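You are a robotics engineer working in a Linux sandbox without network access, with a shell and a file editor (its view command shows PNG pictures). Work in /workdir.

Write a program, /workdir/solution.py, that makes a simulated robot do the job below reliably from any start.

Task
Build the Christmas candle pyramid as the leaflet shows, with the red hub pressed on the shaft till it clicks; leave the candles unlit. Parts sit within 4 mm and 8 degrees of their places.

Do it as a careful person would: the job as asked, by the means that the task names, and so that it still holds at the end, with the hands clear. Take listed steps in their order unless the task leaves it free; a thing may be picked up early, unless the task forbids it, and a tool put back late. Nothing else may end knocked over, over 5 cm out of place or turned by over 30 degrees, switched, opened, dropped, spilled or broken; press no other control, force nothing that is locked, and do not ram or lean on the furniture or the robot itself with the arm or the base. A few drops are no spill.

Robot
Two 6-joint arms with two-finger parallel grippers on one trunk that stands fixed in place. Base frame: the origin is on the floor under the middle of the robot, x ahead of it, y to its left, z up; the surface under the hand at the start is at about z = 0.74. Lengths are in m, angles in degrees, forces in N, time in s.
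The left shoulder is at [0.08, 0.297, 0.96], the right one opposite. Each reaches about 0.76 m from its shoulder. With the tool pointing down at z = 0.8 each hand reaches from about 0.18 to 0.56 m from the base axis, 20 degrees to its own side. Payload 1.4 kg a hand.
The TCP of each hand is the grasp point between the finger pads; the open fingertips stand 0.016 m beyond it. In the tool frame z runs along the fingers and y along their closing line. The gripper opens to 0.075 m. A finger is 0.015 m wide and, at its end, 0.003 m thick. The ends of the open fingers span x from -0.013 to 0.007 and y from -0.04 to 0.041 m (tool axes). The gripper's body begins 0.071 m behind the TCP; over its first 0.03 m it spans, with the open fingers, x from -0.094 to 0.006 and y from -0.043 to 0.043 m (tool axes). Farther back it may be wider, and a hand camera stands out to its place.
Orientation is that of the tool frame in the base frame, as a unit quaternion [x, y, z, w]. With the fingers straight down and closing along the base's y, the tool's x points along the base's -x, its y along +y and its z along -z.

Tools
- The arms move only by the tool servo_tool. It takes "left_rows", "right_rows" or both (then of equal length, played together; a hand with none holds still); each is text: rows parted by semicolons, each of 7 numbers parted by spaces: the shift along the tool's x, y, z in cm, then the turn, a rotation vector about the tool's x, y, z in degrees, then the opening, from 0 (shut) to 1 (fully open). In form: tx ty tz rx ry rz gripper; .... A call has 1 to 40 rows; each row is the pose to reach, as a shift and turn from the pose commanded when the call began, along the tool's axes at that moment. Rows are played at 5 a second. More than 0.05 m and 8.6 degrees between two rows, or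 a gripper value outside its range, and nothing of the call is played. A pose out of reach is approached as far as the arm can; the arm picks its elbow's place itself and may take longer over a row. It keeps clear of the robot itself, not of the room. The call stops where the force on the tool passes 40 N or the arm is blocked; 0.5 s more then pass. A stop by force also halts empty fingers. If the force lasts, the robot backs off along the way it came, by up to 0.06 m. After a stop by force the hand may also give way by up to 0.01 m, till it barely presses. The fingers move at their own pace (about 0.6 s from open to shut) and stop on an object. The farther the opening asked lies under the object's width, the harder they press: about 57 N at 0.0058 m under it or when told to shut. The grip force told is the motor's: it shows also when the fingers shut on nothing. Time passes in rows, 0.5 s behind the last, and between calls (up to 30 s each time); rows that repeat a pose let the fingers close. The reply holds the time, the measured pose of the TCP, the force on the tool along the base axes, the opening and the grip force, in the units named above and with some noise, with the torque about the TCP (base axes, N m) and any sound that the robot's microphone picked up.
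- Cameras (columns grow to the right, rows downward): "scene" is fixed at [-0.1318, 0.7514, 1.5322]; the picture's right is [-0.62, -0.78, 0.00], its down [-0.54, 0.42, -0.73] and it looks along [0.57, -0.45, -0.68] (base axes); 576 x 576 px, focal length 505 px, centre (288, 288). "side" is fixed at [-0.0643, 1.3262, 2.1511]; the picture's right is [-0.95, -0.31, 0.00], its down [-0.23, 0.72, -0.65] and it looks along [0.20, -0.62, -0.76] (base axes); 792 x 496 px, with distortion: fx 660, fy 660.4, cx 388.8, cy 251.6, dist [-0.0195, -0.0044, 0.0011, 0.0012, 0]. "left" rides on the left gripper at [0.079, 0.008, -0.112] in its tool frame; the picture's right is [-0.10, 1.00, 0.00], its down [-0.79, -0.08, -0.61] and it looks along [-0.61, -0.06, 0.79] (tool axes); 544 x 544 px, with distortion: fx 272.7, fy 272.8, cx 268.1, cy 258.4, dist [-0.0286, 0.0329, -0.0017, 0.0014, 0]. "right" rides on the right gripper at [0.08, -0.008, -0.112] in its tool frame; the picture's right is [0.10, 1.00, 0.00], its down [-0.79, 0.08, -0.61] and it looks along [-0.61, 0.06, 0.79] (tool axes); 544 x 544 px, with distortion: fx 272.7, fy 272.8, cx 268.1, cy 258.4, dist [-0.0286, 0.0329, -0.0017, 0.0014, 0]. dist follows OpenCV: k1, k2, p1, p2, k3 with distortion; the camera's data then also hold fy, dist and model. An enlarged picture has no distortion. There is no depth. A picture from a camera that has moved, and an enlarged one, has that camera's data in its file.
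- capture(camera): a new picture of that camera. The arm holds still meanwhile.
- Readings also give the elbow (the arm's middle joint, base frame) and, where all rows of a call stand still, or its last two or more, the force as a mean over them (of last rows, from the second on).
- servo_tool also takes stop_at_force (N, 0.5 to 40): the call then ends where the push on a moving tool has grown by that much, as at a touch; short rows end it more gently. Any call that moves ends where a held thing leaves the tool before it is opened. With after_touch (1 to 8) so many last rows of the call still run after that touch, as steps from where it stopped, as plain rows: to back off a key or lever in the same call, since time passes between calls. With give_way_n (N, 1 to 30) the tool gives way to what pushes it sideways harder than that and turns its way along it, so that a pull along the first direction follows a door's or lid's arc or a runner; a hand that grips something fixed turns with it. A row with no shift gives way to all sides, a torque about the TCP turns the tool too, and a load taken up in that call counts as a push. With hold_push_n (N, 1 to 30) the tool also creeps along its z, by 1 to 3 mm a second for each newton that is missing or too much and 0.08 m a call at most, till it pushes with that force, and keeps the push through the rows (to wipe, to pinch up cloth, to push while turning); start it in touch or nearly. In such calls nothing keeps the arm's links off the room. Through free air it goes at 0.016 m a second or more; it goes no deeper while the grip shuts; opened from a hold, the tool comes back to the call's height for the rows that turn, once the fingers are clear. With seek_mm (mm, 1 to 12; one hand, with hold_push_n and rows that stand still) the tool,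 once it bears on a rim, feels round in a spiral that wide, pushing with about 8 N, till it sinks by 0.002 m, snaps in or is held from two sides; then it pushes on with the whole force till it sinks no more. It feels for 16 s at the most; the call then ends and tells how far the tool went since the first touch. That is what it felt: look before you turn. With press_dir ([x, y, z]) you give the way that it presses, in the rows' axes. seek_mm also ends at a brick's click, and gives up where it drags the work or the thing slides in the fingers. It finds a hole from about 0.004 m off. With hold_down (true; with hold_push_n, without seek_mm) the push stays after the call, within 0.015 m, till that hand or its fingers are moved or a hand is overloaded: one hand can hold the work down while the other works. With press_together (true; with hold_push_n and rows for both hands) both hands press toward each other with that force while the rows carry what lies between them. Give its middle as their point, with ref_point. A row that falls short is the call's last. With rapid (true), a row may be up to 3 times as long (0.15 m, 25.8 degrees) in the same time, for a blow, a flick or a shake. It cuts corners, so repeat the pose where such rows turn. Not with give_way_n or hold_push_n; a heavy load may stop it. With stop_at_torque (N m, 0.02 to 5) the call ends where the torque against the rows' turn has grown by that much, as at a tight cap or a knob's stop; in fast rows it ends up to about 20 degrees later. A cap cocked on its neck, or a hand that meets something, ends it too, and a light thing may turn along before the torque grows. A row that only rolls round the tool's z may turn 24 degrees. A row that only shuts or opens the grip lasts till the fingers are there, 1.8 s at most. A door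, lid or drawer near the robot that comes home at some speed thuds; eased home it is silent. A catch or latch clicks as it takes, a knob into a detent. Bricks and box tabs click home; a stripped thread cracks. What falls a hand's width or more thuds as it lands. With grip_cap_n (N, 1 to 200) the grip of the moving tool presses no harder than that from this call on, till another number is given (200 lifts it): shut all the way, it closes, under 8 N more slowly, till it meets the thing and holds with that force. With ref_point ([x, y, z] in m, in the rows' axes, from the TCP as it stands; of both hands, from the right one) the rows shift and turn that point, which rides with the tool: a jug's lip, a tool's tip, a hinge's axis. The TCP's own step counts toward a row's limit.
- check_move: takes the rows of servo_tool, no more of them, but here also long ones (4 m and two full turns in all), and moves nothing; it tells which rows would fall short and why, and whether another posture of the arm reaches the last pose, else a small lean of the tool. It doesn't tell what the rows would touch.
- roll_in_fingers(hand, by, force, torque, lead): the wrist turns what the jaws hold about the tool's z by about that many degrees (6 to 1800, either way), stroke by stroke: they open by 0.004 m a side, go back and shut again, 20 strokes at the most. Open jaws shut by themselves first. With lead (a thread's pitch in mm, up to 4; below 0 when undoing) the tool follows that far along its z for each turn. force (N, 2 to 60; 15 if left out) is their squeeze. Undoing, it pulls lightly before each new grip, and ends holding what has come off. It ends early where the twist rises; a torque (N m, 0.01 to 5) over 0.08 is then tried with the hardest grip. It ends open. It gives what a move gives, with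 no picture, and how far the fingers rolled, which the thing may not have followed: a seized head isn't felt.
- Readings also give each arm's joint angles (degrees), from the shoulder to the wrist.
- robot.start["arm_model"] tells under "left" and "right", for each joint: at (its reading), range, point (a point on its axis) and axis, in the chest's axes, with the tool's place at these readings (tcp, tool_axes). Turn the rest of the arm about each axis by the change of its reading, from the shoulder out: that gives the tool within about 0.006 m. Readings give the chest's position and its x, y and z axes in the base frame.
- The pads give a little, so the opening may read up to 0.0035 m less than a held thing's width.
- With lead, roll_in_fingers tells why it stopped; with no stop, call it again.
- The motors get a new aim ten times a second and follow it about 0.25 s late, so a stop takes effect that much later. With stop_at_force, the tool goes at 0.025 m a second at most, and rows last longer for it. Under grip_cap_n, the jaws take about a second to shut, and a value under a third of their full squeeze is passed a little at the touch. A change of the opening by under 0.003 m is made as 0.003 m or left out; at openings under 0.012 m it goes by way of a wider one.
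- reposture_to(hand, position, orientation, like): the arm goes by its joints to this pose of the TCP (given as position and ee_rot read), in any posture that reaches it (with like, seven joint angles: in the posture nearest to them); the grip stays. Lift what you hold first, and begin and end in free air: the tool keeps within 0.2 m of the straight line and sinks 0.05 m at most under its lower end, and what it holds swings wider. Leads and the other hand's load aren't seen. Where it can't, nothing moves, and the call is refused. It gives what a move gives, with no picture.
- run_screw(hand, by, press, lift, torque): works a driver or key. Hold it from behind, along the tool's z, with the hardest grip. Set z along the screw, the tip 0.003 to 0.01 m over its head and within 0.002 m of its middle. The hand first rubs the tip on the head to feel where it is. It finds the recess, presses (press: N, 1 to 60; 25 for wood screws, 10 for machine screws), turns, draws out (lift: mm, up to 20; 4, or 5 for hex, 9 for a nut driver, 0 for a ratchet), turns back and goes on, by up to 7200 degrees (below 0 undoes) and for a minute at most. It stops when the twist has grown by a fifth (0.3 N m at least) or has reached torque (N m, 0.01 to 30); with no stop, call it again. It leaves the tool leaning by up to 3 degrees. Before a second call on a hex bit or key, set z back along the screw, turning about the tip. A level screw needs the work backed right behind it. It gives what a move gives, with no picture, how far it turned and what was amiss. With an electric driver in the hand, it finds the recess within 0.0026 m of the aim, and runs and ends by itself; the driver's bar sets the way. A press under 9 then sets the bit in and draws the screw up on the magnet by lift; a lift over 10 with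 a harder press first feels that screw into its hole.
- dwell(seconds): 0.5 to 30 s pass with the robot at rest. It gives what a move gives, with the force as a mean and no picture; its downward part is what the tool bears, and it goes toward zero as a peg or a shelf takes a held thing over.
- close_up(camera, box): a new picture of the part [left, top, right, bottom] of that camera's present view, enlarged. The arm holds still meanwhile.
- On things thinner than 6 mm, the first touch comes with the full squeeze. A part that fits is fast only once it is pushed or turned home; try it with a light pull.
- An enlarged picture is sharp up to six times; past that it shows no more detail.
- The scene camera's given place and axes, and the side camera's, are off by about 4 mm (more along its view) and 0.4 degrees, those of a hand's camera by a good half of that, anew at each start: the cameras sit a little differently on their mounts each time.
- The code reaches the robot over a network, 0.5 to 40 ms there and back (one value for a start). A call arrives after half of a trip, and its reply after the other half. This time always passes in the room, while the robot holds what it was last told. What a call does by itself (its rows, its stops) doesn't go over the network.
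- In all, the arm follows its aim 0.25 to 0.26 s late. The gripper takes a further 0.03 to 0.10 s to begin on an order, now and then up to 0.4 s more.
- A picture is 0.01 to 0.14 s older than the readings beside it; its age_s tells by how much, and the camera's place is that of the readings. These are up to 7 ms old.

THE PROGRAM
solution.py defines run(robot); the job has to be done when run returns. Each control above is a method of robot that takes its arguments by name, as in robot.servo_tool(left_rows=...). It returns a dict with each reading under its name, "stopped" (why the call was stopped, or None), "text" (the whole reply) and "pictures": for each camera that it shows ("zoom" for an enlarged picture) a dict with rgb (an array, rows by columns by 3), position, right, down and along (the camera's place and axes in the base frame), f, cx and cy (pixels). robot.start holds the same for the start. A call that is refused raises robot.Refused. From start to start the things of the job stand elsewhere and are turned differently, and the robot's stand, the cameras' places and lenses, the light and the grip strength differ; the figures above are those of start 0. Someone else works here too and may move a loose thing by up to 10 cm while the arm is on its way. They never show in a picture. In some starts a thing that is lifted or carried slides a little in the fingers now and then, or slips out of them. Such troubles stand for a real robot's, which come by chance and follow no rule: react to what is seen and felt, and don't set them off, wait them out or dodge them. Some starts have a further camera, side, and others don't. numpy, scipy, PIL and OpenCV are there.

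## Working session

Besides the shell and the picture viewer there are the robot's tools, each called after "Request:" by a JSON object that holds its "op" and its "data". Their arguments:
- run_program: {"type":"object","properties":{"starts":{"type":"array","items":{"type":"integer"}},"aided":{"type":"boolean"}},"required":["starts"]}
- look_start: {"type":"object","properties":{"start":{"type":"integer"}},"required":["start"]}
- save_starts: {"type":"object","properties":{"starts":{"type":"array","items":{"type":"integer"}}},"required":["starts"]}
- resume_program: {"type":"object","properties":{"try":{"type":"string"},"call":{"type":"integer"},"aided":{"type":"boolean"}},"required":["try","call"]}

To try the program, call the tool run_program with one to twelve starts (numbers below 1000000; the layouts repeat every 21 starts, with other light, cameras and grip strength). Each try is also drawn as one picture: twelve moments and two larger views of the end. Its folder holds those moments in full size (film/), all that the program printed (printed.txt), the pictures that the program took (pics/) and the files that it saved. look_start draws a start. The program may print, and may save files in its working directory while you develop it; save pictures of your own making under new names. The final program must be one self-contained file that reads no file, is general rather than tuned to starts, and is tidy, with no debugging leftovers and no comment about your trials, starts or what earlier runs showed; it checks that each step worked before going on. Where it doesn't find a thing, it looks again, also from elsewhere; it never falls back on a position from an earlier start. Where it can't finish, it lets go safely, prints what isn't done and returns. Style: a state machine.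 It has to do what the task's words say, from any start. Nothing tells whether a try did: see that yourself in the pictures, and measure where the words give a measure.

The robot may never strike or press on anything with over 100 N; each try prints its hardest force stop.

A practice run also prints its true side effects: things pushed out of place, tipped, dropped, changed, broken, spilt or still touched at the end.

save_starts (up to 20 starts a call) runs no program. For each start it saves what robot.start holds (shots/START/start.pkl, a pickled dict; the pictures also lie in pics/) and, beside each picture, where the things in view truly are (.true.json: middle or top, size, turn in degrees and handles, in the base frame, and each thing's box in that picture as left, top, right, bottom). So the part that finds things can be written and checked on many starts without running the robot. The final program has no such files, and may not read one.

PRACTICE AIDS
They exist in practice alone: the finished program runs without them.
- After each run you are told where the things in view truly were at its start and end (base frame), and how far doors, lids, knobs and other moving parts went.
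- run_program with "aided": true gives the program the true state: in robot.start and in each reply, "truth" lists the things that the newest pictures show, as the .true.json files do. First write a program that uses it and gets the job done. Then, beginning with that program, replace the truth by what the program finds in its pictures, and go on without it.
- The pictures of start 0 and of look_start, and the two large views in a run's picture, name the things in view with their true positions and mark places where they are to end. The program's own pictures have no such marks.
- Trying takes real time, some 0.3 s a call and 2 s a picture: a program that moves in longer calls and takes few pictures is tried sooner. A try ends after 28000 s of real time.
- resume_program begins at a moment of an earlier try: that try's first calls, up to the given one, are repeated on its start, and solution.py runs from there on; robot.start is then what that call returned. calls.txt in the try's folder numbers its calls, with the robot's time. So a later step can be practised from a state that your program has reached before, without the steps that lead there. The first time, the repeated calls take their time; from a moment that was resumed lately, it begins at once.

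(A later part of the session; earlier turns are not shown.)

```bash
cd /workdir; cat src/i_grips.py; sed -n '/# ----- going places/,$p' src/h_world.py
```

```text
# ---------------------------------------------------------------------------------------------
# Choosing grips: which hand takes a part how, and whether it has to be handed over on the way.
# Scores are lengths, about the room that a grip leaves; 0 or less means that it won't do.
# ---------------------------------------------------------------------------------------------

BACK_OFF = 35 * MM
TAKE_GAP, LEAVE_GAP = 16 * MM, 9 * MM
GOOD = 4.5 * MM
MOST_PUSH = 30
SCORE = operator.attrgetter('score')
Grip = collections.namedtuple('Grip', 'arm G width opening score index')
Route = collections.namedtuple('Route', 'score thing grips posture turn')
NO_ROUTE = Route(0, None, [], None, 0)


def softened(scores):
    """Keeps poor scores in their order and above 0."""
    return 0.7 * MM * np.logaddexp(0, scores / (0.7 * MM))


def rate(space, T, openings, lift, watch=None, least=1.5 * MM):
    """Scores hand poses by reach and clearance, there, lifted and on the way in. The camera should see watch."""
    arm = space.arm
    q, room = arm.angles(np.array([T, shifted(T, EZ * lift), *(T @ pose((0, 0, -BACK_OFF * share)) for share in (1, 0.25, 0.55))]))
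    room, lean = room.min(0), np.arccos(np.clip(-T[:, 2, 2], -1, 1))
    fine = room > 0.04
    if watch is not None:
        seen = apply(inv(T @ arm.camera.local), watch)
        fine &= (np.abs(seen[:, :2]) < 0.8 * seen[:, 2:]).all(1)
    clear = np.where(fine, 9 * MM, least)
    for opening, stage in itertools.product(np.unique(openings[fine]), q):
        i = np.flatnonzero((openings == opening) & (clear > least))
        clear[i] = np.minimum(clear[i], space.clearance(stage[i], opening))
    comfort = 4 * np.minimum(room / 0.25, 1) - 5 * np.maximum(lean - 45 * DEG, 0) - 2 * np.abs(q[0, :, 4]) ** 2
    return np.where(clear > least, softened(clear + comfort * MM), 0)


def both(a, b):
    return np.where(np.minimum(a, b) > 0, np.minimum(a, b) * 0.8 + (a + b) * 0.1, 0)


def less(scores, costs):
    return np.where(scores > 0, softened(scores - costs), 0)


def buried(world, thing):
    """Whether lifting the thing would lift another."""
    skins = [apply(other.T, other.shape.skin) for other in world.things if other is not thing and other not in thing.chain()]
    points = apply(inv(shifted(thing.T, np.outer((10, 18, 26), EZ) * MM)), np.vstack(skins))
    return thing.shape.distance(points).min() < -0.5 * MM


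def grip_of(arm, kind, scores, i, gap=TAKE_GAP):
    return Grip(arm, kind.grasps[i], kind.widths[i], kind.widths[i] + gap, scores[i], i)


class Meetings:
    """Finds postures in which one hand can take a thing from the other, with at least so much room between the hands."""

    def __init__(self, world, thing, least):
        self.world, self.thing, self.least = world, thing, least
        self.spaces = {arm: world.space(arm, [thing], alone=True) for arm in world.arms}
        self.offers = {}
        for arm in world.arms:
            side = np.sign(arm.root[1])
            axes = tool_axes(*(grid.ravel() * DEG for grid in np.meshgrid(
                -side * np.arange(-30, 121, 30), np.arange(0, 101, 20), np.arange(-120, 121, 30))))
            nearest = max(0.34, inv(arm.stand)[0, 3] - 0.19)
            spots = vec(*itertools.product((nearest, nearest + 0.07), (-0.06, 0.06), (0.85, 0.92, 0.99)))
            T = (arm.stand @ pose(spots[:, None], axes)).reshape(-1, 4, 4)
            q, room = arm.angles(T)
            self.offers[arm] = T[room > 0.15], q[room > 0.15], room[room > 0.15]

    def apart(self, a, b):
        """The gap between the hands, the second on its way in; none if a camera comes near the other hand's body."""
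        points = hand_points(a.arm, a.width + LEAVE_GAP, 'skin')
        ways = [inv(b.G @ pose((0, 0, -b_back))) @ a.G @ pose((0, 0, -a_back))
                for a_back, b_back in ((0, 0), (0.015, 0), (0, 0.015), (BACK_OFF, 0), (0, BACK_OFF))]
        points = apply(np.float32(ways), np.float32(points))
        palm, stalk = np.cumsum([len(solid.shape.skin) for solid in a.arm.solids()[:2]])
        cameras = (b.arm.hand.shape.distance(points[:, palm:stalk]),
                   b.arm.stalk.shape.distance(points[:, :stalk] - np.float32(b.arm.stalk.local[:3, 3])))
        return hand_distance(b.arm, points, b.opening).min() * (min(map(np.min, cameras)) > FAR - MM)

    def find(self, a, b):
        """The score and the posture of the giver, for the giver's grip a and the taker's b."""
        a = a._replace(G=self.thing.kind.squared(a.G, a.width))
        apart = self.apart(a, b)
        if apart < self.least:
            return 0, None
        T, q, room = self.offers[a.arm]
        taker = T @ inv(a.G) @ b.G
        r, other_room = b.arm.angles(np.array([taker, taker @ pose((0, 0, -BACK_OFF))]))
        room = np.minimum(room, other_room.min(0))
        merit = np.minimum(room, 0.3) - 0.1 * (q[:, 4] ** 2 + r[0, :, 4] ** 2) - 0.5 * T[:, 2, 3] - 0.05 * (T[:, 2, 2] + taker[:, 2, 2])
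        order = np.argsort(-merit)
        order = order[room[order] > 0.1][:36]
        for i in np.array_split(order, 3) if len(order) else ():
            clear = np.min([
                self.spaces[a.arm].clearance(q[i], a.width + LEAVE_GAP, (self.thing.shape, inv(a.G))),
                self.spaces[b.arm].clearance(r[0, i], b.opening),
                self.spaces[b.arm].clearance(r[1, i], b.opening),
                *arms_apart(hull(a.arm, q[i], a.width + LEAVE_GAP), hull(b.arm, r[:, i], b.opening)) - 3 * MM], 0)
            if (clear > 13 * MM).any():
                best = i[np.argmax(clear > 13 * MM)]
                return min(apart - 2 * MM, 9 * MM) + 4 * MM * min(room[best] / 0.25, 1), q[best]
        return 0, None


class Router:
    """Finds the grips that bring one of some like things into one of some seats.
    The seats come round to the hand if the pivot, which carries them, is first turned.
    In a tight place the fingers open less, may graze what lies beside the thing and come nearer to the other hand's."""

    def __init__(self, world, things, seats, pivot, earlier, tight=False):
        self.gap, self.least = (LEAVE_GAP, -1.5 * MM) if tight else (TAKE_GAP, 1.5 * MM)
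        self.earlier = [grip.index for grip in earlier.grips if grip.index is not None]
        self.world, self.things, self.seats, self.pivot, self.tight = world, things, seats, pivot, tight
        self.kind, self.holder = things[0].kind, world.holder(things[0])
        self.taking, self.leaving = functools.cache(self.taking), functools.cache(self.leaving)

    def taking(self, arm, thing, turn=0.0):
        """A score for each of the kind's grasps, to pick the thing up. Askew ones would jam it in a slot."""
        kind, space = self.kind, self.after(turn, arm, [thing])[0]
        scores = rate(space, thing.T @ kind.grasps, kind.widths + self.gap, 25 * MM, least=self.least)
        return scores * thing.promise() * (kind.square | (thing.T[2, 2] < 0.97) | (thing.T[2, 3] < 4 * MM))

    def after(self, turn, arm, skip):
        """The room for a hand, and the poses of the seats, once the pivot has been turned."""
        before = self.pivot.local
        self.pivot.local = before @ pose(rotation=rz(turn))
        space, places = self.world.space(arm, skip, alone=True), [seat.T for seat in self.seats]
        self.pivot.local = before
        return space, places

    def uncovering(self, turns):
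        """The turn after which the pivot's load is least in the way of a hand that takes one of the things; 0 if none helps."""
        def merit(turn):
            return max(np.mean([self.taking(arm, thing, turn + slip * DEG).max() for slip in (-6, 0, 6)])
                       for arm in self.world.arms for thing in self.things) * (1 - abs(turn) / 20)

        return max([0.0] + turns, key=merit)

    def spoils(self, route):
        """Whether a route's turn would get in the way of its first grip."""
        grip = route.grips[0]
        space = self.after(route.turn, grip.arm, [route.thing])[0]
        return rate(space, route.thing.T @ grip.G[None], vec(grip.opening), 25 * MM, least=-1.5 * MM)[0] < 0.9 * route.score

    def placing(self, arm, G, widths, turn):
        """Scores for grasps at each of the seats."""
        space, places = self.after(turn, arm, self.things if len(self.things) == 1 else [])
        scores = np.array([rate(space, T @ G, widths + LEAVE_GAP, seat.depth + seat.rise, T[:3, 3]) for seat, T in zip(self.seats, places)])
        hidden = np.array([seat.hidden(apply(G, arm.camera.local[:3, 3])) for seat in self.seats])
        return less(scores * self.kind.goes_in(widths), (5 * hidden + (1.5 + abs(turn) if turn else 0)) * MM)

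    def leaving(self, arm, turn):
        """A score for each of the kind's grasps, to put the thing into the best of the seats."""
        kind = self.kind
        scores = self.placing(arm, kind.squared(kind.grasps, kind.widths), kind.widths, turn).max(0)
        alike = scores.reshape(-1, len(kind.likes), len(kind.spins) // len(kind.likes))
        return np.broadcast_to(alike.max(1, keepdims=True), alike.shape).ravel()

    def seating(self, turn):
        """For the thing in the hand: the best score, its seat and the hand's pose there."""
        G = self.kind.likes @ inv(self.holder.held.local)
        scores = self.placing(self.holder, G, np.full(len(G), self.holder.width), turn)
        k, i = np.unravel_index((scores * self.world.rng.uniform(0.97, 1, scores.shape)).argmax(), scores.shape)
        return scores[k, i], self.seats[k], self.seats[k].T @ G[i]

    def direct(self, turns):
        """The best route in one hand."""
        if self.holder:
            return max((Route(self.seating(turn)[0], self.holder.held, [], None, turn) for turn in turns), key=SCORE)
        best = NO_ROUTE
        for arm, thing, turn in itertools.product(self.world.arms, self.things, turns):
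            if self.taking(arm, thing).any():
                scores = less(both(self.taking(arm, thing), self.leaving(arm, turn)), self.kind.costs)
                i = (scores * self.world.rng.uniform(0.95 if not thing.failures else 0.6, 1, len(scores))).argmax()
                best = max(best, Route(scores[i], thing, [grip_of(arm, self.kind, scores, i, self.gap)], None, turn), key=SCORE)
        return best

    def sample(self, arm, scores, count, gap=TAKE_GAP):
        """The grips of the earlier route and some varied others, the better ones the likelier."""
        scores = less(scores, self.kind.costs)
        lots = scores / (1.5 * MM) + self.world.rng.gumbel(size=len(scores)) + 99 * np.isin(np.arange(len(scores)), self.earlier)
        order = np.argsort(-lots)
        return [grip_of(arm, self.kind, scores, i, gap) for i in order[scores[order] > 0][:count]]

    def passing(self, passes, turns):
        """The best route with so many passes from hand to hand. Its posture is the giver's at the first."""
        world, kind, holder, best = self.world, self.kind, self.holder, NO_ROUTE
        for thing, first in itertools.product(self.things, [holder] if holder else world.arms):
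            if best.score > GOOD or not (holder or self.taking(first, thing).any()):
                continue
            meetings = Meetings(world, thing, (3.5 if holder and self.tight else 5) * MM)
            last = world.other(first) if passes % 2 else first
            ends = np.array([self.leaving(last, turn) for turn in turns])
            givers = ([Grip(first, inv(thing.local), first.width, None, 13 * MM, None)] if holder else
                      self.sample(first, self.taking(first, thing), 12, self.gap))
            takers = self.sample(last, ends.max(0) * kind.square * thing.promise(), (300 if passes == 1 else 30) if holder else 16)
            middles = self.sample(world.other(first), 13 * MM * kind.square * thing.promise(), 150)
            known = {}
            for chain in sorted(itertools.product(givers, *[middles] * (passes - 1), takers), key=lambda chain: -min(map(SCORE, chain))):
                score = min(map(SCORE, chain))
                if best.score and score <= best.score + 0.7 * MM:
                    break
                for a, b in zip(chain, chain[1:]):
                    if score > best.score:
                        if (id(a), id(b)) not in known:
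                            known[id(a), id(b)] = meetings.find(a, b)
                        score = min(score, known[id(a), id(b)][0])
                if score > best.score:
                    best = Route(score, thing, chain, known[id(chain[0]), id(chain[1])][1], turns[ends[:, chain[-1].index].argmax()])
        return best

    def best(self, turns, good):
        """The simplest route that is good enough, or else the best, unless a simpler one is about as good."""
        best = NO_ROUTE
        for passes, some in itertools.product((0, 1, 2), ([0.0], [0.0] + turns)[:1 + bool(turns)]):
            if best.score < max(good - passes * MM, 1e-6):
                route = self.passing(passes, some) if passes else self.direct(some)
                best = route if route.score > 1.25 * best.score else best
        return best


def steering(carrier, turn, shift):
    """The motion that turns a carrier about its upright axis and shifts it."""
    return shifted(turned(pose(), rz(turn), carrier.T[:3, 3]), shift)


def stroke(world, handles, carrier, turn, shift):
    """The handle and the grip on it that take a free hand farthest through such a motion, and the share that they do."""
    best = (0, 0, None, None)
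    count = math.ceil(max(abs(turn) / SPIN, norm(shift) / (10 * MM)))
    for handle, arm in itertools.product(handles, [arm for arm in world.arms if not arm.held]):
        if best[:2] > (1, GOOD):
            break
        kind = handle.kind
        T, costs = handle.T @ kind.grasps, 2 * kind.costs
        scores = rate(world.space(arm, [handle], alone=True), T, kind.widths + TAKE_GAP, 0) * kind.square
        space = world.space(arm, world.riders(carrier), alone=True)
        for k in range(1, count + 1):
            i = np.flatnonzero(scores > 3 * MM)
            if len(i):
                moved = steering(carrier, turn * k / count, shift * k / count) @ T[i]
                scores[i] = np.minimum(scores[i], rate(space, moved, kind.widths[i] + LEAVE_GAP, 0))
                j = np.argmax(np.where(scores > 3 * MM, scores * world.rng.uniform(0.9, 1, len(scores)) - costs, -1))
                if scores[j] > 3 * MM and (k / count, scores[j] - costs[j]) > best[:2]:
                    best = k / count, scores[j] - costs[j], handle, grip_of(arm, kind, scores, j)
    return best[2], best[3], best[0]


def pressing_grip(world, thing):
    """The grip on a thing's best hold in which a push down bends the soft wrist least."""
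    kind, best = thing.kind, (0, None)
    for arm in world.arms:
        T = thing.T @ kind.grasps
        scores = rate(world.space(arm, [thing], alone=True), T, kind.widths + TAKE_GAP, 0)
        for i in np.flatnonzero((scores > 0) & (kind.widths == kind.widths[0])):
            q = arm.angles(T[i])[0]
            lead = arm.lead(q, -EZ * MOST_PUSH)
            if arm.angles(arm.pose_at(q + lead))[1] > 0:
                merit = softened(scores[i]) ** 0.3 / (norm(lead[3:]) + 4 * DEG)
                best = max(best, (merit, grip_of(arm, kind, scores, i)), key=operator.itemgetter(0))
    return best[1]


def resting_pose(world, arm):
    """A pose of the hand in which the held thing lies as low as it can, just above a free spot of the tray
    that is easy to reach, and would roll along the table rather than off it."""
    thing, space = arm.held, world.space(arm, alone=True)
    axes = tool_axes(*(grid.ravel() * DEG for grid in np.meshgrid(np.arange(-90, 91, 30), np.arange(-15, 76, 10), np.arange(-90, 91, 45))))
    turns = pose(rotation=axes) @ thing.local
    lowest, middle = apply(turns, thing.shape.corners)[..., 2].min(1), apply(turns, thing.shape.centre)
    spots = vec(*itertools.product(np.arange(-160, -29, 26), np.arange(-320, 321, 32), [2])) * MM
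    openness = np.minimum(norm(spots[:, None, :2] - thinned(space.cloud, 10 * MM)[:, :2]).min(1) - thing.shape.radius, 40 * MM)
    spots, openness = (column[np.argsort(-openness)[:60]] for column in (spots, openness))
    T = pose(spots[:, None] - with_z(middle[:, :2], 0) - np.outer(lowest, EZ), axes).reshape(-1, 4, 4)
    q, room = arm.angles(np.array([T, shifted(T, EZ * 20 * MM), T @ pose((0, 0, -BACK_OFF))]))
    rolling = 12 * MM * np.abs(turns[:, 1, 2]) + 0.1 * np.abs(spots[:, :1] + 60 * MM)
    cost = (middle[:, 2] - lowest - 0.3 * openness[:, None] + rolling).ravel() + 5 * MM * T[:, 2, 2] + 2 * MM / np.maximum(room.min(0), 1e-3)
    order = np.argsort(cost)
    for some in np.array_split(order[room.min(0)[order] > 0.05][:3000], 100):
        some = some[space.clearance(q[0, some], arm.width + LEAVE_GAP) > 2 * MM]
        some = some[space.clearance(q[1, some], arm.width, arm.load()) > 12 * MM]
        if len(some):
            return T[some[0]]
    raise NoWay('no free spot on the tray')
    # ----- going places

    def travel(self, arm, q, opening=None):
        """Takes the arm, with what it holds, to a posture by a free way."""
        way = self.space(arm).way(arm.q, q, max(arm.width, opening or 0), arm.load())
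        if way is None:
            raise NoWay('no free way')
        if opening is not None:
            arm.grip = opening / FULL_OPENING
        arm.droop = np.zeros(3)
        arm.follow([q for q in way for _ in range(2)][:-1], 30 * MM)

    def first_free(self, arm, q, margin, wish=None):
        space = self.space(arm)
        for some in np.array_split(q, 1 + len(q) // 12):
            for posture in some[space.clearance(some, arm.width, arm.load()) > margin]:
                if wish is None or wish(posture):
                    return posture
        raise NoWay('no free place for the hand')

    def park(self, arm):
        """Takes the arm out of the other's way."""
        side = np.sign(arm.root[1])
        q, room = arm.angles(arm.stand @ pose([(0.24, side * y, z) for z in (1.02, 1.06) for y in (0.38, 0.33, 0.28, 0.24, 0.2)],
                                              tool_axes(0, 8 * DEG)))
        q = q[room > 0]
        q = q[np.minimum(self.space(arm).clearance(q, arm.width, arm.load()), 15 * MM).argmax()]
        if np.abs(q - arm.q).max() > 10 * DEG:
            self.travel(arm, q)

    def outlooks(self, arm, spot, distance):
        """Postures in which the hand's camera sees a spot above the fingers, their sights, spins and costs."""
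        bearing = math.atan2(*(spot - arm.footing()[:3, 3])[1::-1])
        headings, leans, spins, stretch = (grid.ravel() for grid in np.meshgrid(
            bearing + np.arange(-60, 61, 20) * DEG, np.arange(-20, 71, 10) * DEG, np.arange(-90, 91, 30) * DEG, (1, 1.25, 1.6)))
        axes = tool_axes(headings, leans, spins)
        sight = axes @ SIGHT
        q, room = arm.angles(pose(spot - sight * distance * stretch[:, None] - axes @ arm.camera.local[:3, 3], axes))
        cost = stretch + 0.1 * np.abs(q[:, 4]) + 0.02 / np.maximum(room, 1e-3)
        return [column[room > 0.05] for column in (q, sight, spins, cost)]

    def vantage(self, arm, spot, distance, toward=-EZ, spin=0.0, wish=None):
        """A free posture from which the hand's camera sees a spot, looking about that way."""
        q, sight, spins, cost = self.outlooks(arm, spot, distance)
        order = np.argsort(cost + norm(sight - unit(toward)) + 0.2 * np.abs(spins - spin))
        return self.first_free(arm, q[order[:300]], 15 * MM, wish)

    def clear_view(self, arm, points, skip, most):
        """A test of whether less than a share of some points is hidden from the camera in a posture."""
        other = self.other(arm)
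        solids, balls = [solid for solid in self.things + other.solids() if solid not in skip], other.balls_at(other.q)

        def test(posture):
            eye = apply(arm.pose_at(posture), arm.camera.local[:3, 3])
            rays = eye + (points - eye) * np.linspace(0, 1, 20)[:, None, None]
            hidden = (norm(rays[..., None, :] - balls) < LINK_RADII).any((0, 2))
            for solid in solids:
                back = inv(solid.T)
                hidden |= solid.shape.hides(apply(back, eye), apply(back, points), 0.5 * MM)
            return hidden.mean() < most

        return test

    def go_to_see(self, thing, toward):
        """Brings the free hand that can best look that way at a thing there, and returns its arm."""
        spot, distance = thing.middle, max(0.2, 2.6 * thing.shape.radius)

        def cost(arm):
            _, sight, _, costs = self.outlooks(arm, spot, distance)
            return (costs + norm(sight - unit(toward))).min(initial=9)

        arm = min((arm for arm in self.arms if not arm.held), key=cost)
        if not self.other(arm).held:
            self.park(self.other(arm))
        points = (spot + apply(thing.T, thing.shape.corners)) / 2
        try:
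            q = self.vantage(arm, spot, distance, toward, wish=self.clear_view(arm, points, [thing], 0.25))
        except NoWay:
            q = self.vantage(arm, spot, distance, toward)
        self.travel(arm, q)
        return arm

    def watch(self, worker, points, skip, afresh=False):
        """Brings the other hand's camera to see some points across the worker's line of sight and, if afresh,
        across its own present one. Returns the arms that see."""
        arm, spot = self.other(worker), points.mean(0)
        q, sight, spins, cost = self.outlooks(arm, spot, 0.27)
        blind, stale = (sight @ unit(spot - eye.camera.T[:3, 3]) for eye in (worker, arm))
        cost = 0.6 * cost + 2 * blind ** 2 + 3 * afresh * stale ** 4 + np.abs(sight[:, 2] + 0.6) + 0.05 * np.abs(spins)
        q = q[np.argsort(cost)[:400]]
        for most in (0.25, 0.4, 0.7):
            with contextlib.suppress(NoWay):
                self.travel(arm, self.first_free(arm, q, 16 * MM, self.clear_view(arm, points, skip, most)))
                return [worker, arm]
        return [worker]
```

```bash
cd /workdir; cat dev/mk.sh; cat dev/ed.py; cat dev/off.py; cat dev/lm.py; cat dev/t20.py; cat dev/base.py; ls dev | tr '\n' ' '
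```

```text
#!/bin/bash
# dev build: sources, hooks and extra lines; mk.sh [-s STOP] [-r RUN CALL] [files]
cd /workdir; X=""
while [[ $1 == -* ]]; do case $1 in
 -s) X+="STOP_AT='$2'"$'\n'; shift 2;;
 -r) X+=$(python3 - <<P
import pickle,base64,glob
c=pickle.load(open(glob.glob('runs/$2*/ck%04d.pkl'%$3)[0],'rb')); c['pictures']={s:dict(a['lens']) for s,a in zip(('left','right'),c['arms'])}
print('RESUME=%r'%base64.b64encode(pickle.dumps(c)))
P
)$'\n'; shift 3;;
esac; done
(cat src/*.py dev/rec.py dev/hook.py; echo "$X"; cat /dev/null "$@") > solution.py; python3 -m py_compile solution.py
def sub(f,a,b):
    f='/workdir/'+f; s=open(f).read(); assert s.count(a)==1,(f,a,s.count(a)); open(f,'w').write(s.replace(a,b))
def between(f,a,b,new):
    f='/workdir/'+f; s=open(f).read(); i=s.index(a); j=s.index(b,i) if b else len(s); open(f,'w').write(s[:i]+new+s[j:])
A,B,C,Dd,E,F,G,H,I,J,K=('src/'+n+'.py' for n in 'a_geo b_shape c_parts d_see e_find f_arm g_plan h_world i_grips j_hands k_job'.split())
# offline harness: restore a checkpoint on a stand-in robot, replay the logged looks
from base import *
import glob,pickle
from fake import Fake
_h=open('/workdir/dev/hook.py').read(); exec(_h[_h.index('_ARM='):_h.index('_choose=')])
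def log(*a): print(*a)
import base as _b; _b.log=log
def rundir(run): return sorted(glob.glob(f'/workdir/runs/{run}') or glob.glob(f'/workdir/runs/{run}*'))[0]
_kinds={}; _prep=Kind.prepare
def _prep2(self,arm):
    if self.name not in _kinds: _prep(self,arm); _kinds[self.name]=self.grasps,self.widths,self.costs,self.square
    self.grasps,self.widths,self.costs,self.square=_kinds[self.name]
Kind.prepare=_prep2
make_kinds=functools.cache(make_kinds); tray_shape=functools.cache(tray_shape); palm_shape=functools.cache(palm_shape); finger_shape=functools.cache(finger_shape); camera_shape=functools.cache(camera_shape)
def job_at(run,ck='end'):
    d=rundir(run); r=Fake(int(d.split('start')[1])%21,False); r.n=0; job=Job(r)
    c=pickle.load(open(f'{d}/end.pkl' if ck=='end' else f'{d}/ck{ck:04d}.pkl','rb')); restore(job,c)
    for a in job.world.arms:
        r.T[a.side]=a.command; r.r[a.side+'_position']=list(a.command[:3,3]); r.r[a.side+'_ee_rot']=list(Rotation.from_matrix(a.command[:3,:3]).as_quat()); r.r[a.side+'_gripper_width']=a.width
    return job
def set_state(w,st):
    fr=w.parts+[None]*0
    for a,d in zip(w.arms,st['arms']):
        a.hand.local=d['T']; a.camera.local=d['cam']; a.stalk.local=pose(d['cam'][:3,3]); a.width=d['width']; a.gain=d['gain']; a.held=None
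        for f,s in zip(a.fingers,(1,-1)): f.local=pose((0,s*a.width/2,0))
    for t,(n,T,p) in zip(w.parts,st['things']):
        t.known=n!='?'; t.parent=None; t.local=T
    for t,(n,T,p) in zip(w.parts,st['things']):
        if p is not None:
            Frame.attach(t,w.parts[p] if p>=0 else w.arms[p+2].hand)
            if p<0: w.arms[p+2].held=t
def notes(run):
    d=rundir(run); L=load(d); P={}
    for e in L:
        if e['name']!='note' and e['r']['pictures'] and e['name']!='start': P[e['pic']]=e
    return {e['kw']['id']:dict(e['kw'],n=e['n'],get=lambda e=e:[(pic(d,P[k]),s) for k,s in e['kw']['pics']]) for e in L if e['name']=='note' and e['tag']=='fit'}
def views_of(w,n,when='after'):
    set_state(w,n[when]); arm={a.side:a for a in w.arms}
    return [View(p,arm[s].camera,arm[s].gain) for p,s in n['get']()]
def kept(w,N,ids):
    return [v.keep(w.hands()) for i in ids for v in views_of(w,N[i])]
# lm.py SIZE COLS run:look[.view] ... -> tmp/a.png
import sys,cv2,glob,numpy as np
size=int(sys.argv[1]); cols=int(sys.argv[2]); ims=[]
for arg in sys.argv[3:]:
    if ':' in arg: r,a=arg.split(':'); run='/workdir/runs/'+r
    else: a=arg
    if a[0]=='p':
        ims.append(cv2.imread(glob.glob(f'{run}/pics/{int(a[1:]):03d}_*.png')[0])); continue
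    k,*w=a.split('.'); im=cv2.imread(f'{run}/look{int(k):03d}.jpg'); n=im.shape[1]//im.shape[0]
    for i in (map(int,w) if w else range(n)):
        t=im[:,i*im.shape[0]:(i+1)*im.shape[0]].copy(); cv2.putText(t,f'{run.split("start")[1]}:{k}.{i}',(4,20),0,.7,(0,255,255),2); ims.append(t)
ims=[cv2.resize(i,(size,size),interpolation=cv2.INTER_AREA) for i in ims]; ims+=[ims[0]*0]*(-len(ims)%cols)
cv2.imwrite('/workdir/tmp/a.png',np.vstack([np.hstack(ims[k:k+cols]) for k in range(0,len(ims),cols)]))
# t20 RUN NAME CALL: the search for a part on the views of the survey that begins at that call
from off import *
import sys,base
run,name,call=sys.argv[1],sys.argv[2],int(sys.argv[3]); N=notes(run); job=job_at(run); w=job.world
ids=[i for i,n in N.items() if call<=n['n']<=call+44 and not n['loose']]
views=kept(w,N,ids); kind=w.kinds[name]; part=w.named(name)[0]; part.known=False
if __name__=='__main__':
    ev=Evidence([v for v in views if v.dist is not None],*WHOLE_KIT)
    for t in w.things: ev.explain(t)
    solids=[w.tray]+w.things
    for seed in range(2):
        G=ev.guesses(kind.shape,kind.rolls,np.random.default_rng(seed))
        for s,T in G[:7]:
            f=Frame(T,None,kind.shape); ov=[o.kind.name for o in solids[1:] if overlap(f,o,6*MM)]
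            m=refine(f,best_views(views,f,3),solids,4,(9,6,3))
            print('%.2f'%s,T[:3,3]*1000,T[:3,2],ov,'->',f.T[:3,3]*1000,f.T[:3,2],np.array(m),f.seen[1],[o.kind.name for o in solids[1:] if overlap(f,o)])
        print([(f.T[:3,3]*1000,f.T[:3,2],f.seen) for f in detect(kind,1,views,G,solids)])
import sys,os; sys.path.insert(0,'/workdir/dev')
for _f in sorted(os.listdir('/workdir/src')):
    if _f.endswith('.py'): exec(compile(open('/workdir/src/'+_f).read(),_f,'exec'))
from logs import *
np.set_printoptions(precision=2,suppress=True,linewidth=190)
def save(f,im): cv2.imwrite(f,np.ascontiguousarray(im[:,:,::-1]))
def read_pose(r,h): return pose(r[h+'_position'],Rotation.from_quat(r[h+'_ee_rot']).as_matrix())
def overlay(view,frames,solids=None,scale=1,fit=None,size=None):
    if size: scale=size/view.rgb.shape[1]
    im=cv2.resize(view.rgb,None,fx=scale,fy=scale,interpolation=cv2.INTER_CUBIC if scale>=1 else cv2.INTER_AREA)
    if fit:
        for o,sup in zip(fit.outlines,np.split(getattr(fit,'marks',np.zeros(0)),np.cumsum([len(o) for o in fit.outlines])[:-1])):
            if o.view is view:
                px=view.distorted(view.pixels(o.points())[0])*scale
                for p,s in zip(px,sup): cv2.circle(im,tuple(np.int32((p-.5)*16)),10,(0,255,0) if s>.25 else (255,0,255),-1,cv2.LINE_AA,4)
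    elif frames:
        o=Outline(view,frames,solids or frames,spacing=4/scale,most=2000)
        for p in view.distorted(o.pixel)*scale: cv2.circle(im,tuple(np.int32((p-.5)*16)),8,(0,255,255),-1,cv2.LINE_AA,4)
    return im
def grid(ims,cols):
    h=max(i.shape[0] for i in ims); w=max(i.shape[1] for i in ims)
    out=np.zeros((h*((len(ims)+cols-1)//cols),w*cols,3),np.uint8)
    for k,i in enumerate(ims): out[h*(k//cols):h*(k//cols)+i.shape[0],w*(k%cols):w*(k%cols)+i.shape[1]]=i
    return out
all.sh base.py calls.py cq.py cq2.py d.sh dims.py dry.py e1.py e2.py e3.py e4.py e5.py ed.py expG.py expH.py fake.py final.py fr.py fr2.py gapsr.py glances.py head.txt holds.py hook.py jq.py lifts.py lk.py lm.py logs.py meet.py mk.sh mm.py mont.py o1.py off.py old ortho.py proj.py puts.py q.py q2.py reach_list.py rec.py replay.py slides.py sv.py t1.py t10.py t11.py t12.py t13.py t14.py t15.py t16.py t17.py t18.py t19.py t2.py t20.py t21.py t22.py t3.py t4.py t5.py t6.py t7.py t8.py t9.py top.py truths.py why.py world.py x_drop.py x_settle.py zoom.py 
```

```bash
cd /workdir; awk '{print $1,$2,$4}' runs/043_start192/calls.txt | awk 'NR>1{d=$2-p; if(d>9) print $0, d} {p=$2}' | tr '\n' ';' | cut -c1-2500; echo; ls runs/043_start192/pics | sed -n '1,6p;1130,1136p'; cat runs/043_start192/pics/300_*.json | head -c 700
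```

```text
48 100.0 servo_tool 35.2;207 335.2 servo_tool 32.9;249 415.7 servo_tool 32.9;296 464.5 servo_tool 11.1;576 763.6 dwell 31.1;621 838.0 dwell 31.5;667 917.8 dwell 31.5;709 992.5 dwell 31.5;752 1074.3 dwell 31.5;799 1156.8 dwell 31.5;845 1244.5 dwell 31.5;887 1316.7 dwell 31.5;930 1397.2 dwell 31.5;977 1489.6 dwell 31.5;

000_left.json
000_left.png
000_right.json
000_right.png
000_scene.json
000_scene.png
994_zoom.png
996_left.json
996_left.png
997_zoom.json
997_zoom.png
999_left.json
999_left.png
{"position": [0.3258, 0.1438, 0.8665], "right": [-0.4881, 0.8726, -0.0215], "down": [-0.1657, -0.0686, 0.9837], "along": [0.8569, 0.4837, 0.1781], "f": 272.7, "cx": 268.1, "cy": 258.4, "fy": 272.8, "dist": [-0.0286, 0.0329, -0.0017, 0.0014, 0], "model": "radial", "age_s": 0.029}
```

```bash
cd /workdir; cat > dev/pm.py <<'EOF'
# pm.py RUN SIZE COLS a b [step] [kind] : montage of a run's own pictures -> tmp/a.png
import sys,glob,cv2,numpy as np,os
run,size,cols,a,b=sys.argv[1],*map(int,sys.argv[2:6]); step=int(sys.argv[6]) if len(sys.argv)>6 else 1; kind=sys.argv[7] if len(sys.argv)>7 else ''
d=sorted(glob.glob(f'/workdir/runs/{run}'))[0]
fs=sorted(((int(os.path.basename(f).split('_')[0]),f) for f in glob.glob(d+f'/pics/*{kind}.png')))
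fs=[x for x in fs if a<=x[0]<=b][::step]; ims=[]
for n,f in fs:
    im=cv2.resize(cv2.imread(f),(size,size),interpolation=cv2.INTER_AREA); cv2.putText(im,os.path.basename(f)[:-4],(4,16),0,.5,(0,255,255),1); ims.append(im)
ims+=[ims[0]*0]*(-len(ims)%cols)
cv2.imwrite('/workdir/tmp/a.png',np.vstack([np.hstack(ims[k:k+cols]) for k in range(0,len(ims),cols)])); print(len(fs))
EOF
sed -n '515,580p' runs/043_start192/calls.txt | awk '{printf "%s:%s:%s ", $1,$2,substr($4,1,3)}'; python3 dev/pm.py 043_start192 230 7 500 580 1 zoom
```

```text
515:673.8:cap 516:673.8:clo 517:673.8:clo 518:676.5:ser 519:676.5:cap 520:676.5:clo 521:676.6:clo 522:677.6:ser 523:678.8:ser 524:680.5:ser 525:680.5:cap 526:680.6:cap 527:680.6:clo 528:680.6:clo 529:682.3:dwe 530:687.1:ser 531:688.1:dwe 532:688.9:rep 533:690.2:ser 534:690.3:cap 535:690.3:clo 536:692.5:ser 537:692.5:cap 538:692.5:clo 539:694.8:ser 540:694.8:cap 541:694.8:clo 542:698.5:ser 543:698.5:cap 544:698.5:clo 545:701.4:ser 546:701.4:cap 547:701.4:clo 548:702.9:ser 549:702.9:cap 550:702.9:clo 551:705.4:ser 552:705.4:cap 553:705.4:clo 554:708.1:ser 555:709.1:dwe 556:709.8:rep 557:712.6:ser 558:712.6:cap 559:712.6:clo 560:714.8:ser 561:714.8:cap 562:714.8:clo 563:716.7:ser 564:716.7:cap 565:716.7:clo 566:719.1:ser 567:719.1:cap 568:719.1:clo 569:721.0:ser 570:721.0:cap 571:721.0:clo 572:729.1:ser 573:732.5:ser 574:732.5:cap 575:732.5:clo 576:763.6:dwe 577:764.3:rep 578:766.0:ser 579:766.0:cap 580:766.0:clo 27
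```

View /workdir/tmp/a.png

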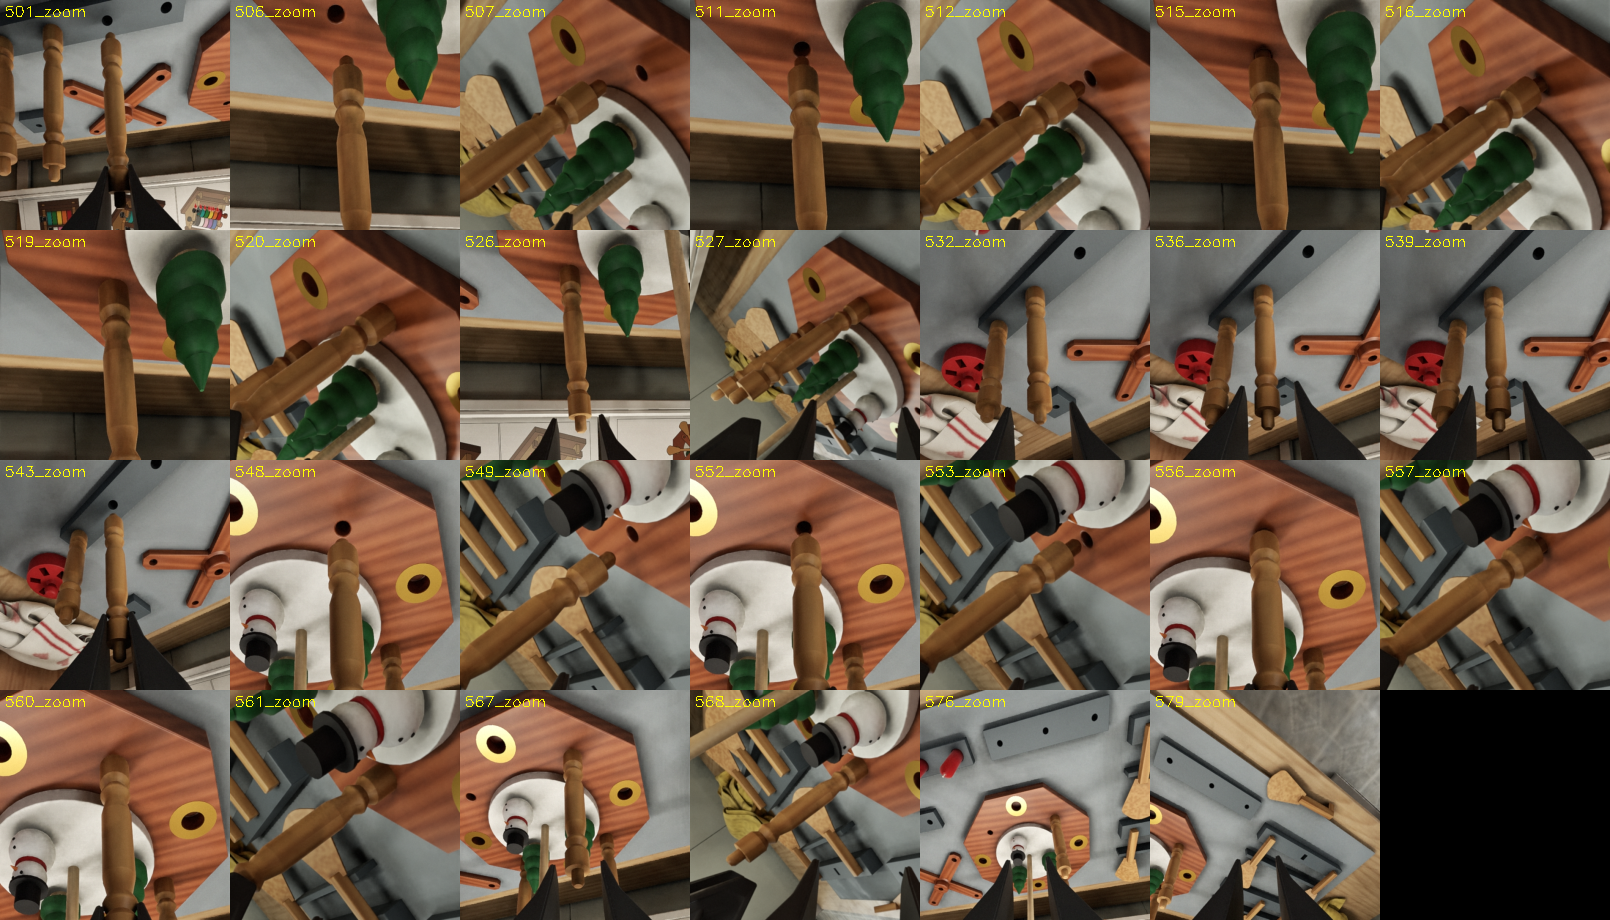

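```bash
cd /workdir; sed -n '140,215p' runs/043_start192/calls.txt | awk '{printf "%s:%s:%s ", $1,$2,substr($4,1,3)}'; python3 dev/pm.py 043_start192 270 6 150 215 1 zoom
```

```text
140:230.4:ser 141:235.3:ser 142:235.4:cap 143:235.4:cap 144:235.4:clo 145:235.5:clo 146:237.3:ser 147:237.3:cap 148:237.3:clo 149:237.4:clo 150:240.5:ser 151:240.5:cap 152:240.5:clo 153:240.6:clo 154:243.1:ser 155:243.1:cap 156:243.1:clo 157:243.2:clo 158:244.5:ser 159:245.6:ser 160:247.3:ser 161:247.4:cap 162:247.4:cap 163:247.4:clo 164:247.5:clo 165:252.7:ser 166:253.8:dwe 167:254.5:rep 168:258.9:ser 169:258.9:cap 170:259.0:clo 171:261.8:ser 172:261.9:cap 173:261.9:clo 174:267.4:ser 175:267.4:cap 176:267.4:clo 177:272.4:ser 178:272.4:cap 179:272.5:clo 180:275.4:ser 181:275.4:cap 182:275.4:clo 183:276.8:ser 184:276.9:cap 185:276.9:clo 186:280.6:ser 187:280.6:cap 188:280.6:clo 189:283.7:ser 190:284.7:dwe 191:285.4:rep 192:291.9:ser 193:291.9:cap 194:291.9:clo 195:295.1:ser 196:295.1:cap 197:295.2:clo 198:297.4:ser 199:297.4:cap 200:297.5:clo 201:299.5:ser 202:299.6:cap 203:299.6:clo 204:302.2:ser 205:302.3:cap 206:302.3:clo 207:335.2:ser 208:336.3:dwe 209:337.0:rep 210:340.0:ser 211:340.0:cap 212:340.1:clo 213:342.9:ser 214:343.0:cap 215:343.0:clo 20
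```

View /workdir/tmp/a.png

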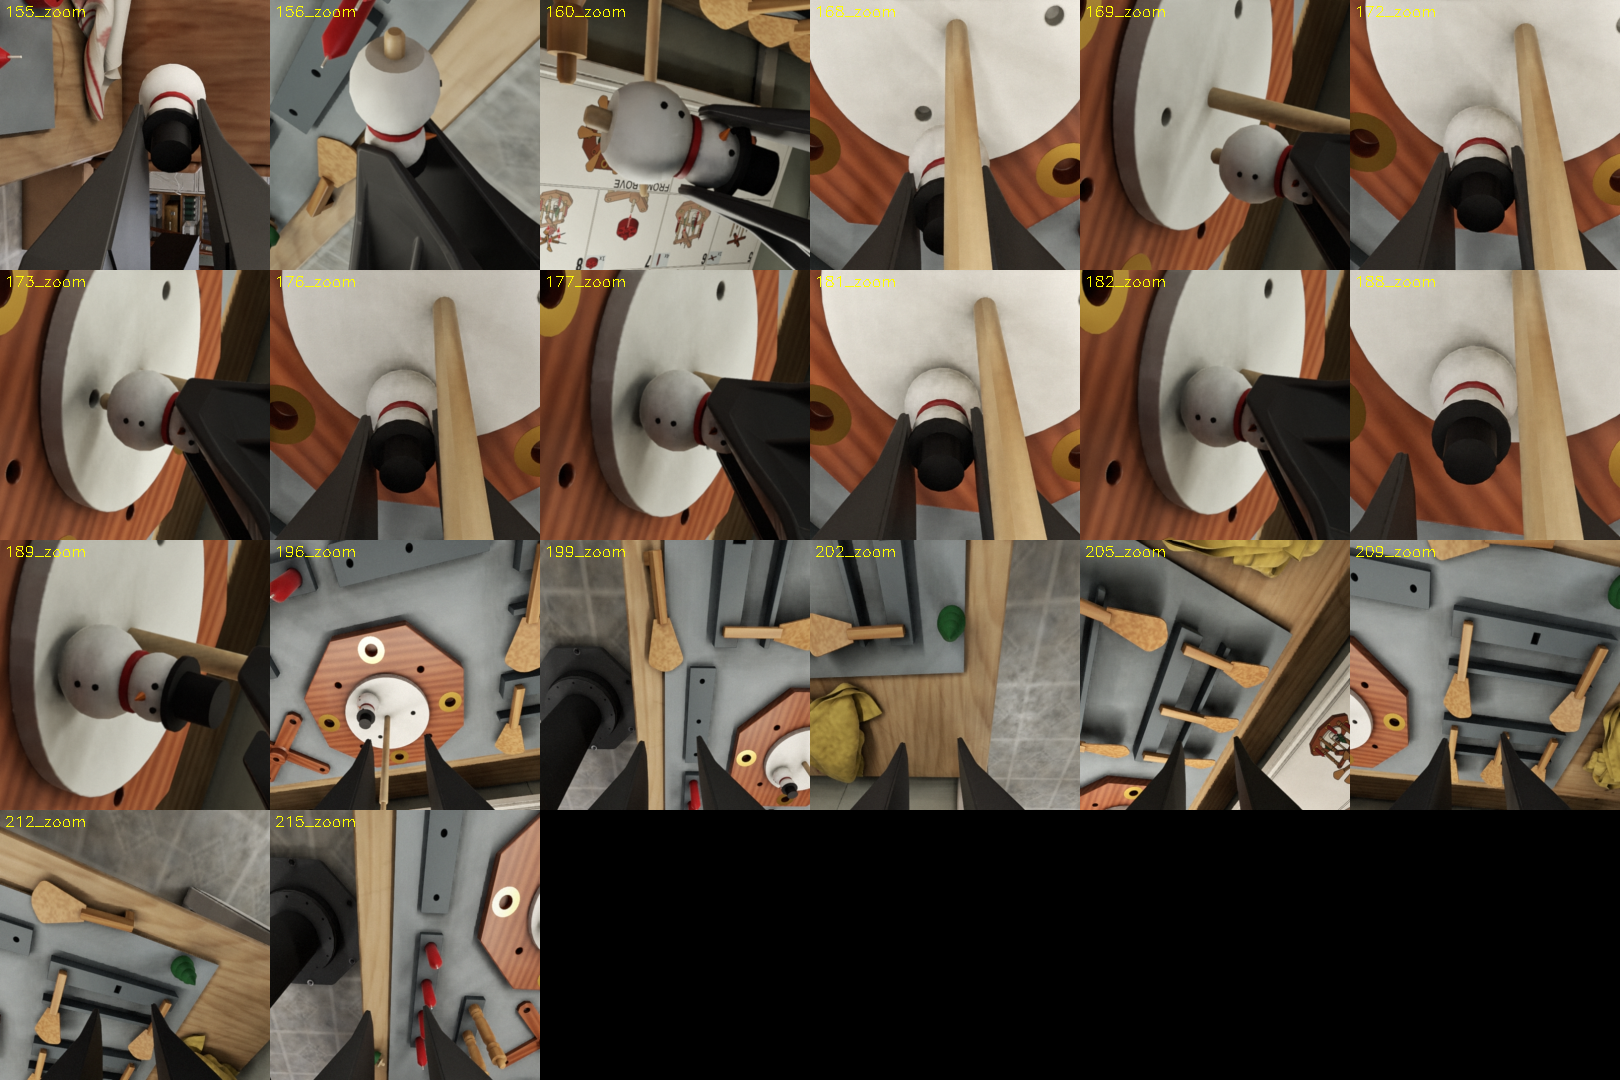

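```bash
cd /workdir; sed -n '85,141p' runs/043_start192/calls.txt | awk '{printf "%s:%s:%s ", $1,$2,substr($4,1,3)}'; python3 dev/pm.py 043_start192 270 6 118 162 1; ls runs/043_start192/film
```

```text
85:135.3:ser 86:137.2:ser 87:137.2:cap 88:137.3:clo 89:138.5:ser 90:138.5:cap 91:138.5:clo 92:144.4:ser 93:144.4:cap 94:144.4:clo 95:145.9:ser 96:147.2:ser 97:147.2:cap 98:147.3:clo 99:148.1:ser 100:148.1:cap 101:148.2:clo 102:149.4:ser 103:151.1:ser 104:151.1:cap 105:151.2:clo 106:157.9:ser 107:158.0:cap 108:158.0:clo 109:164.2:ser 110:164.3:cap 111:164.3:clo 112:171.9:ser 113:171.9:cap 114:172.0:clo 115:173.4:ser 116:173.5:cap 117:173.5:clo 118:181.7:ser 119:190.4:ser 120:191.4:ser 121:191.4:cap 122:191.5:clo 123:199.7:ser 124:201.2:dwe 125:203.0:ser 126:204.0:dwe 127:204.8:rep 128:205.8:dwe 129:206.5:rep 130:212.7:ser 131:212.7:cap 132:212.7:cap 133:212.8:clo 134:212.8:clo 135:217.0:ser 136:217.0:cap 137:217.1:clo 138:220.6:ser 139:229.3:ser 140:230.4:ser 141:235.3:ser 19
00_0s.png
01_38s.png
02_65s.png
03_135s.png
04_203s.png
05_292s.png
06_416s.png
07_579s.png
08_838s.png
09_1157s.png
10_1317s.png
11_1493s.png
```

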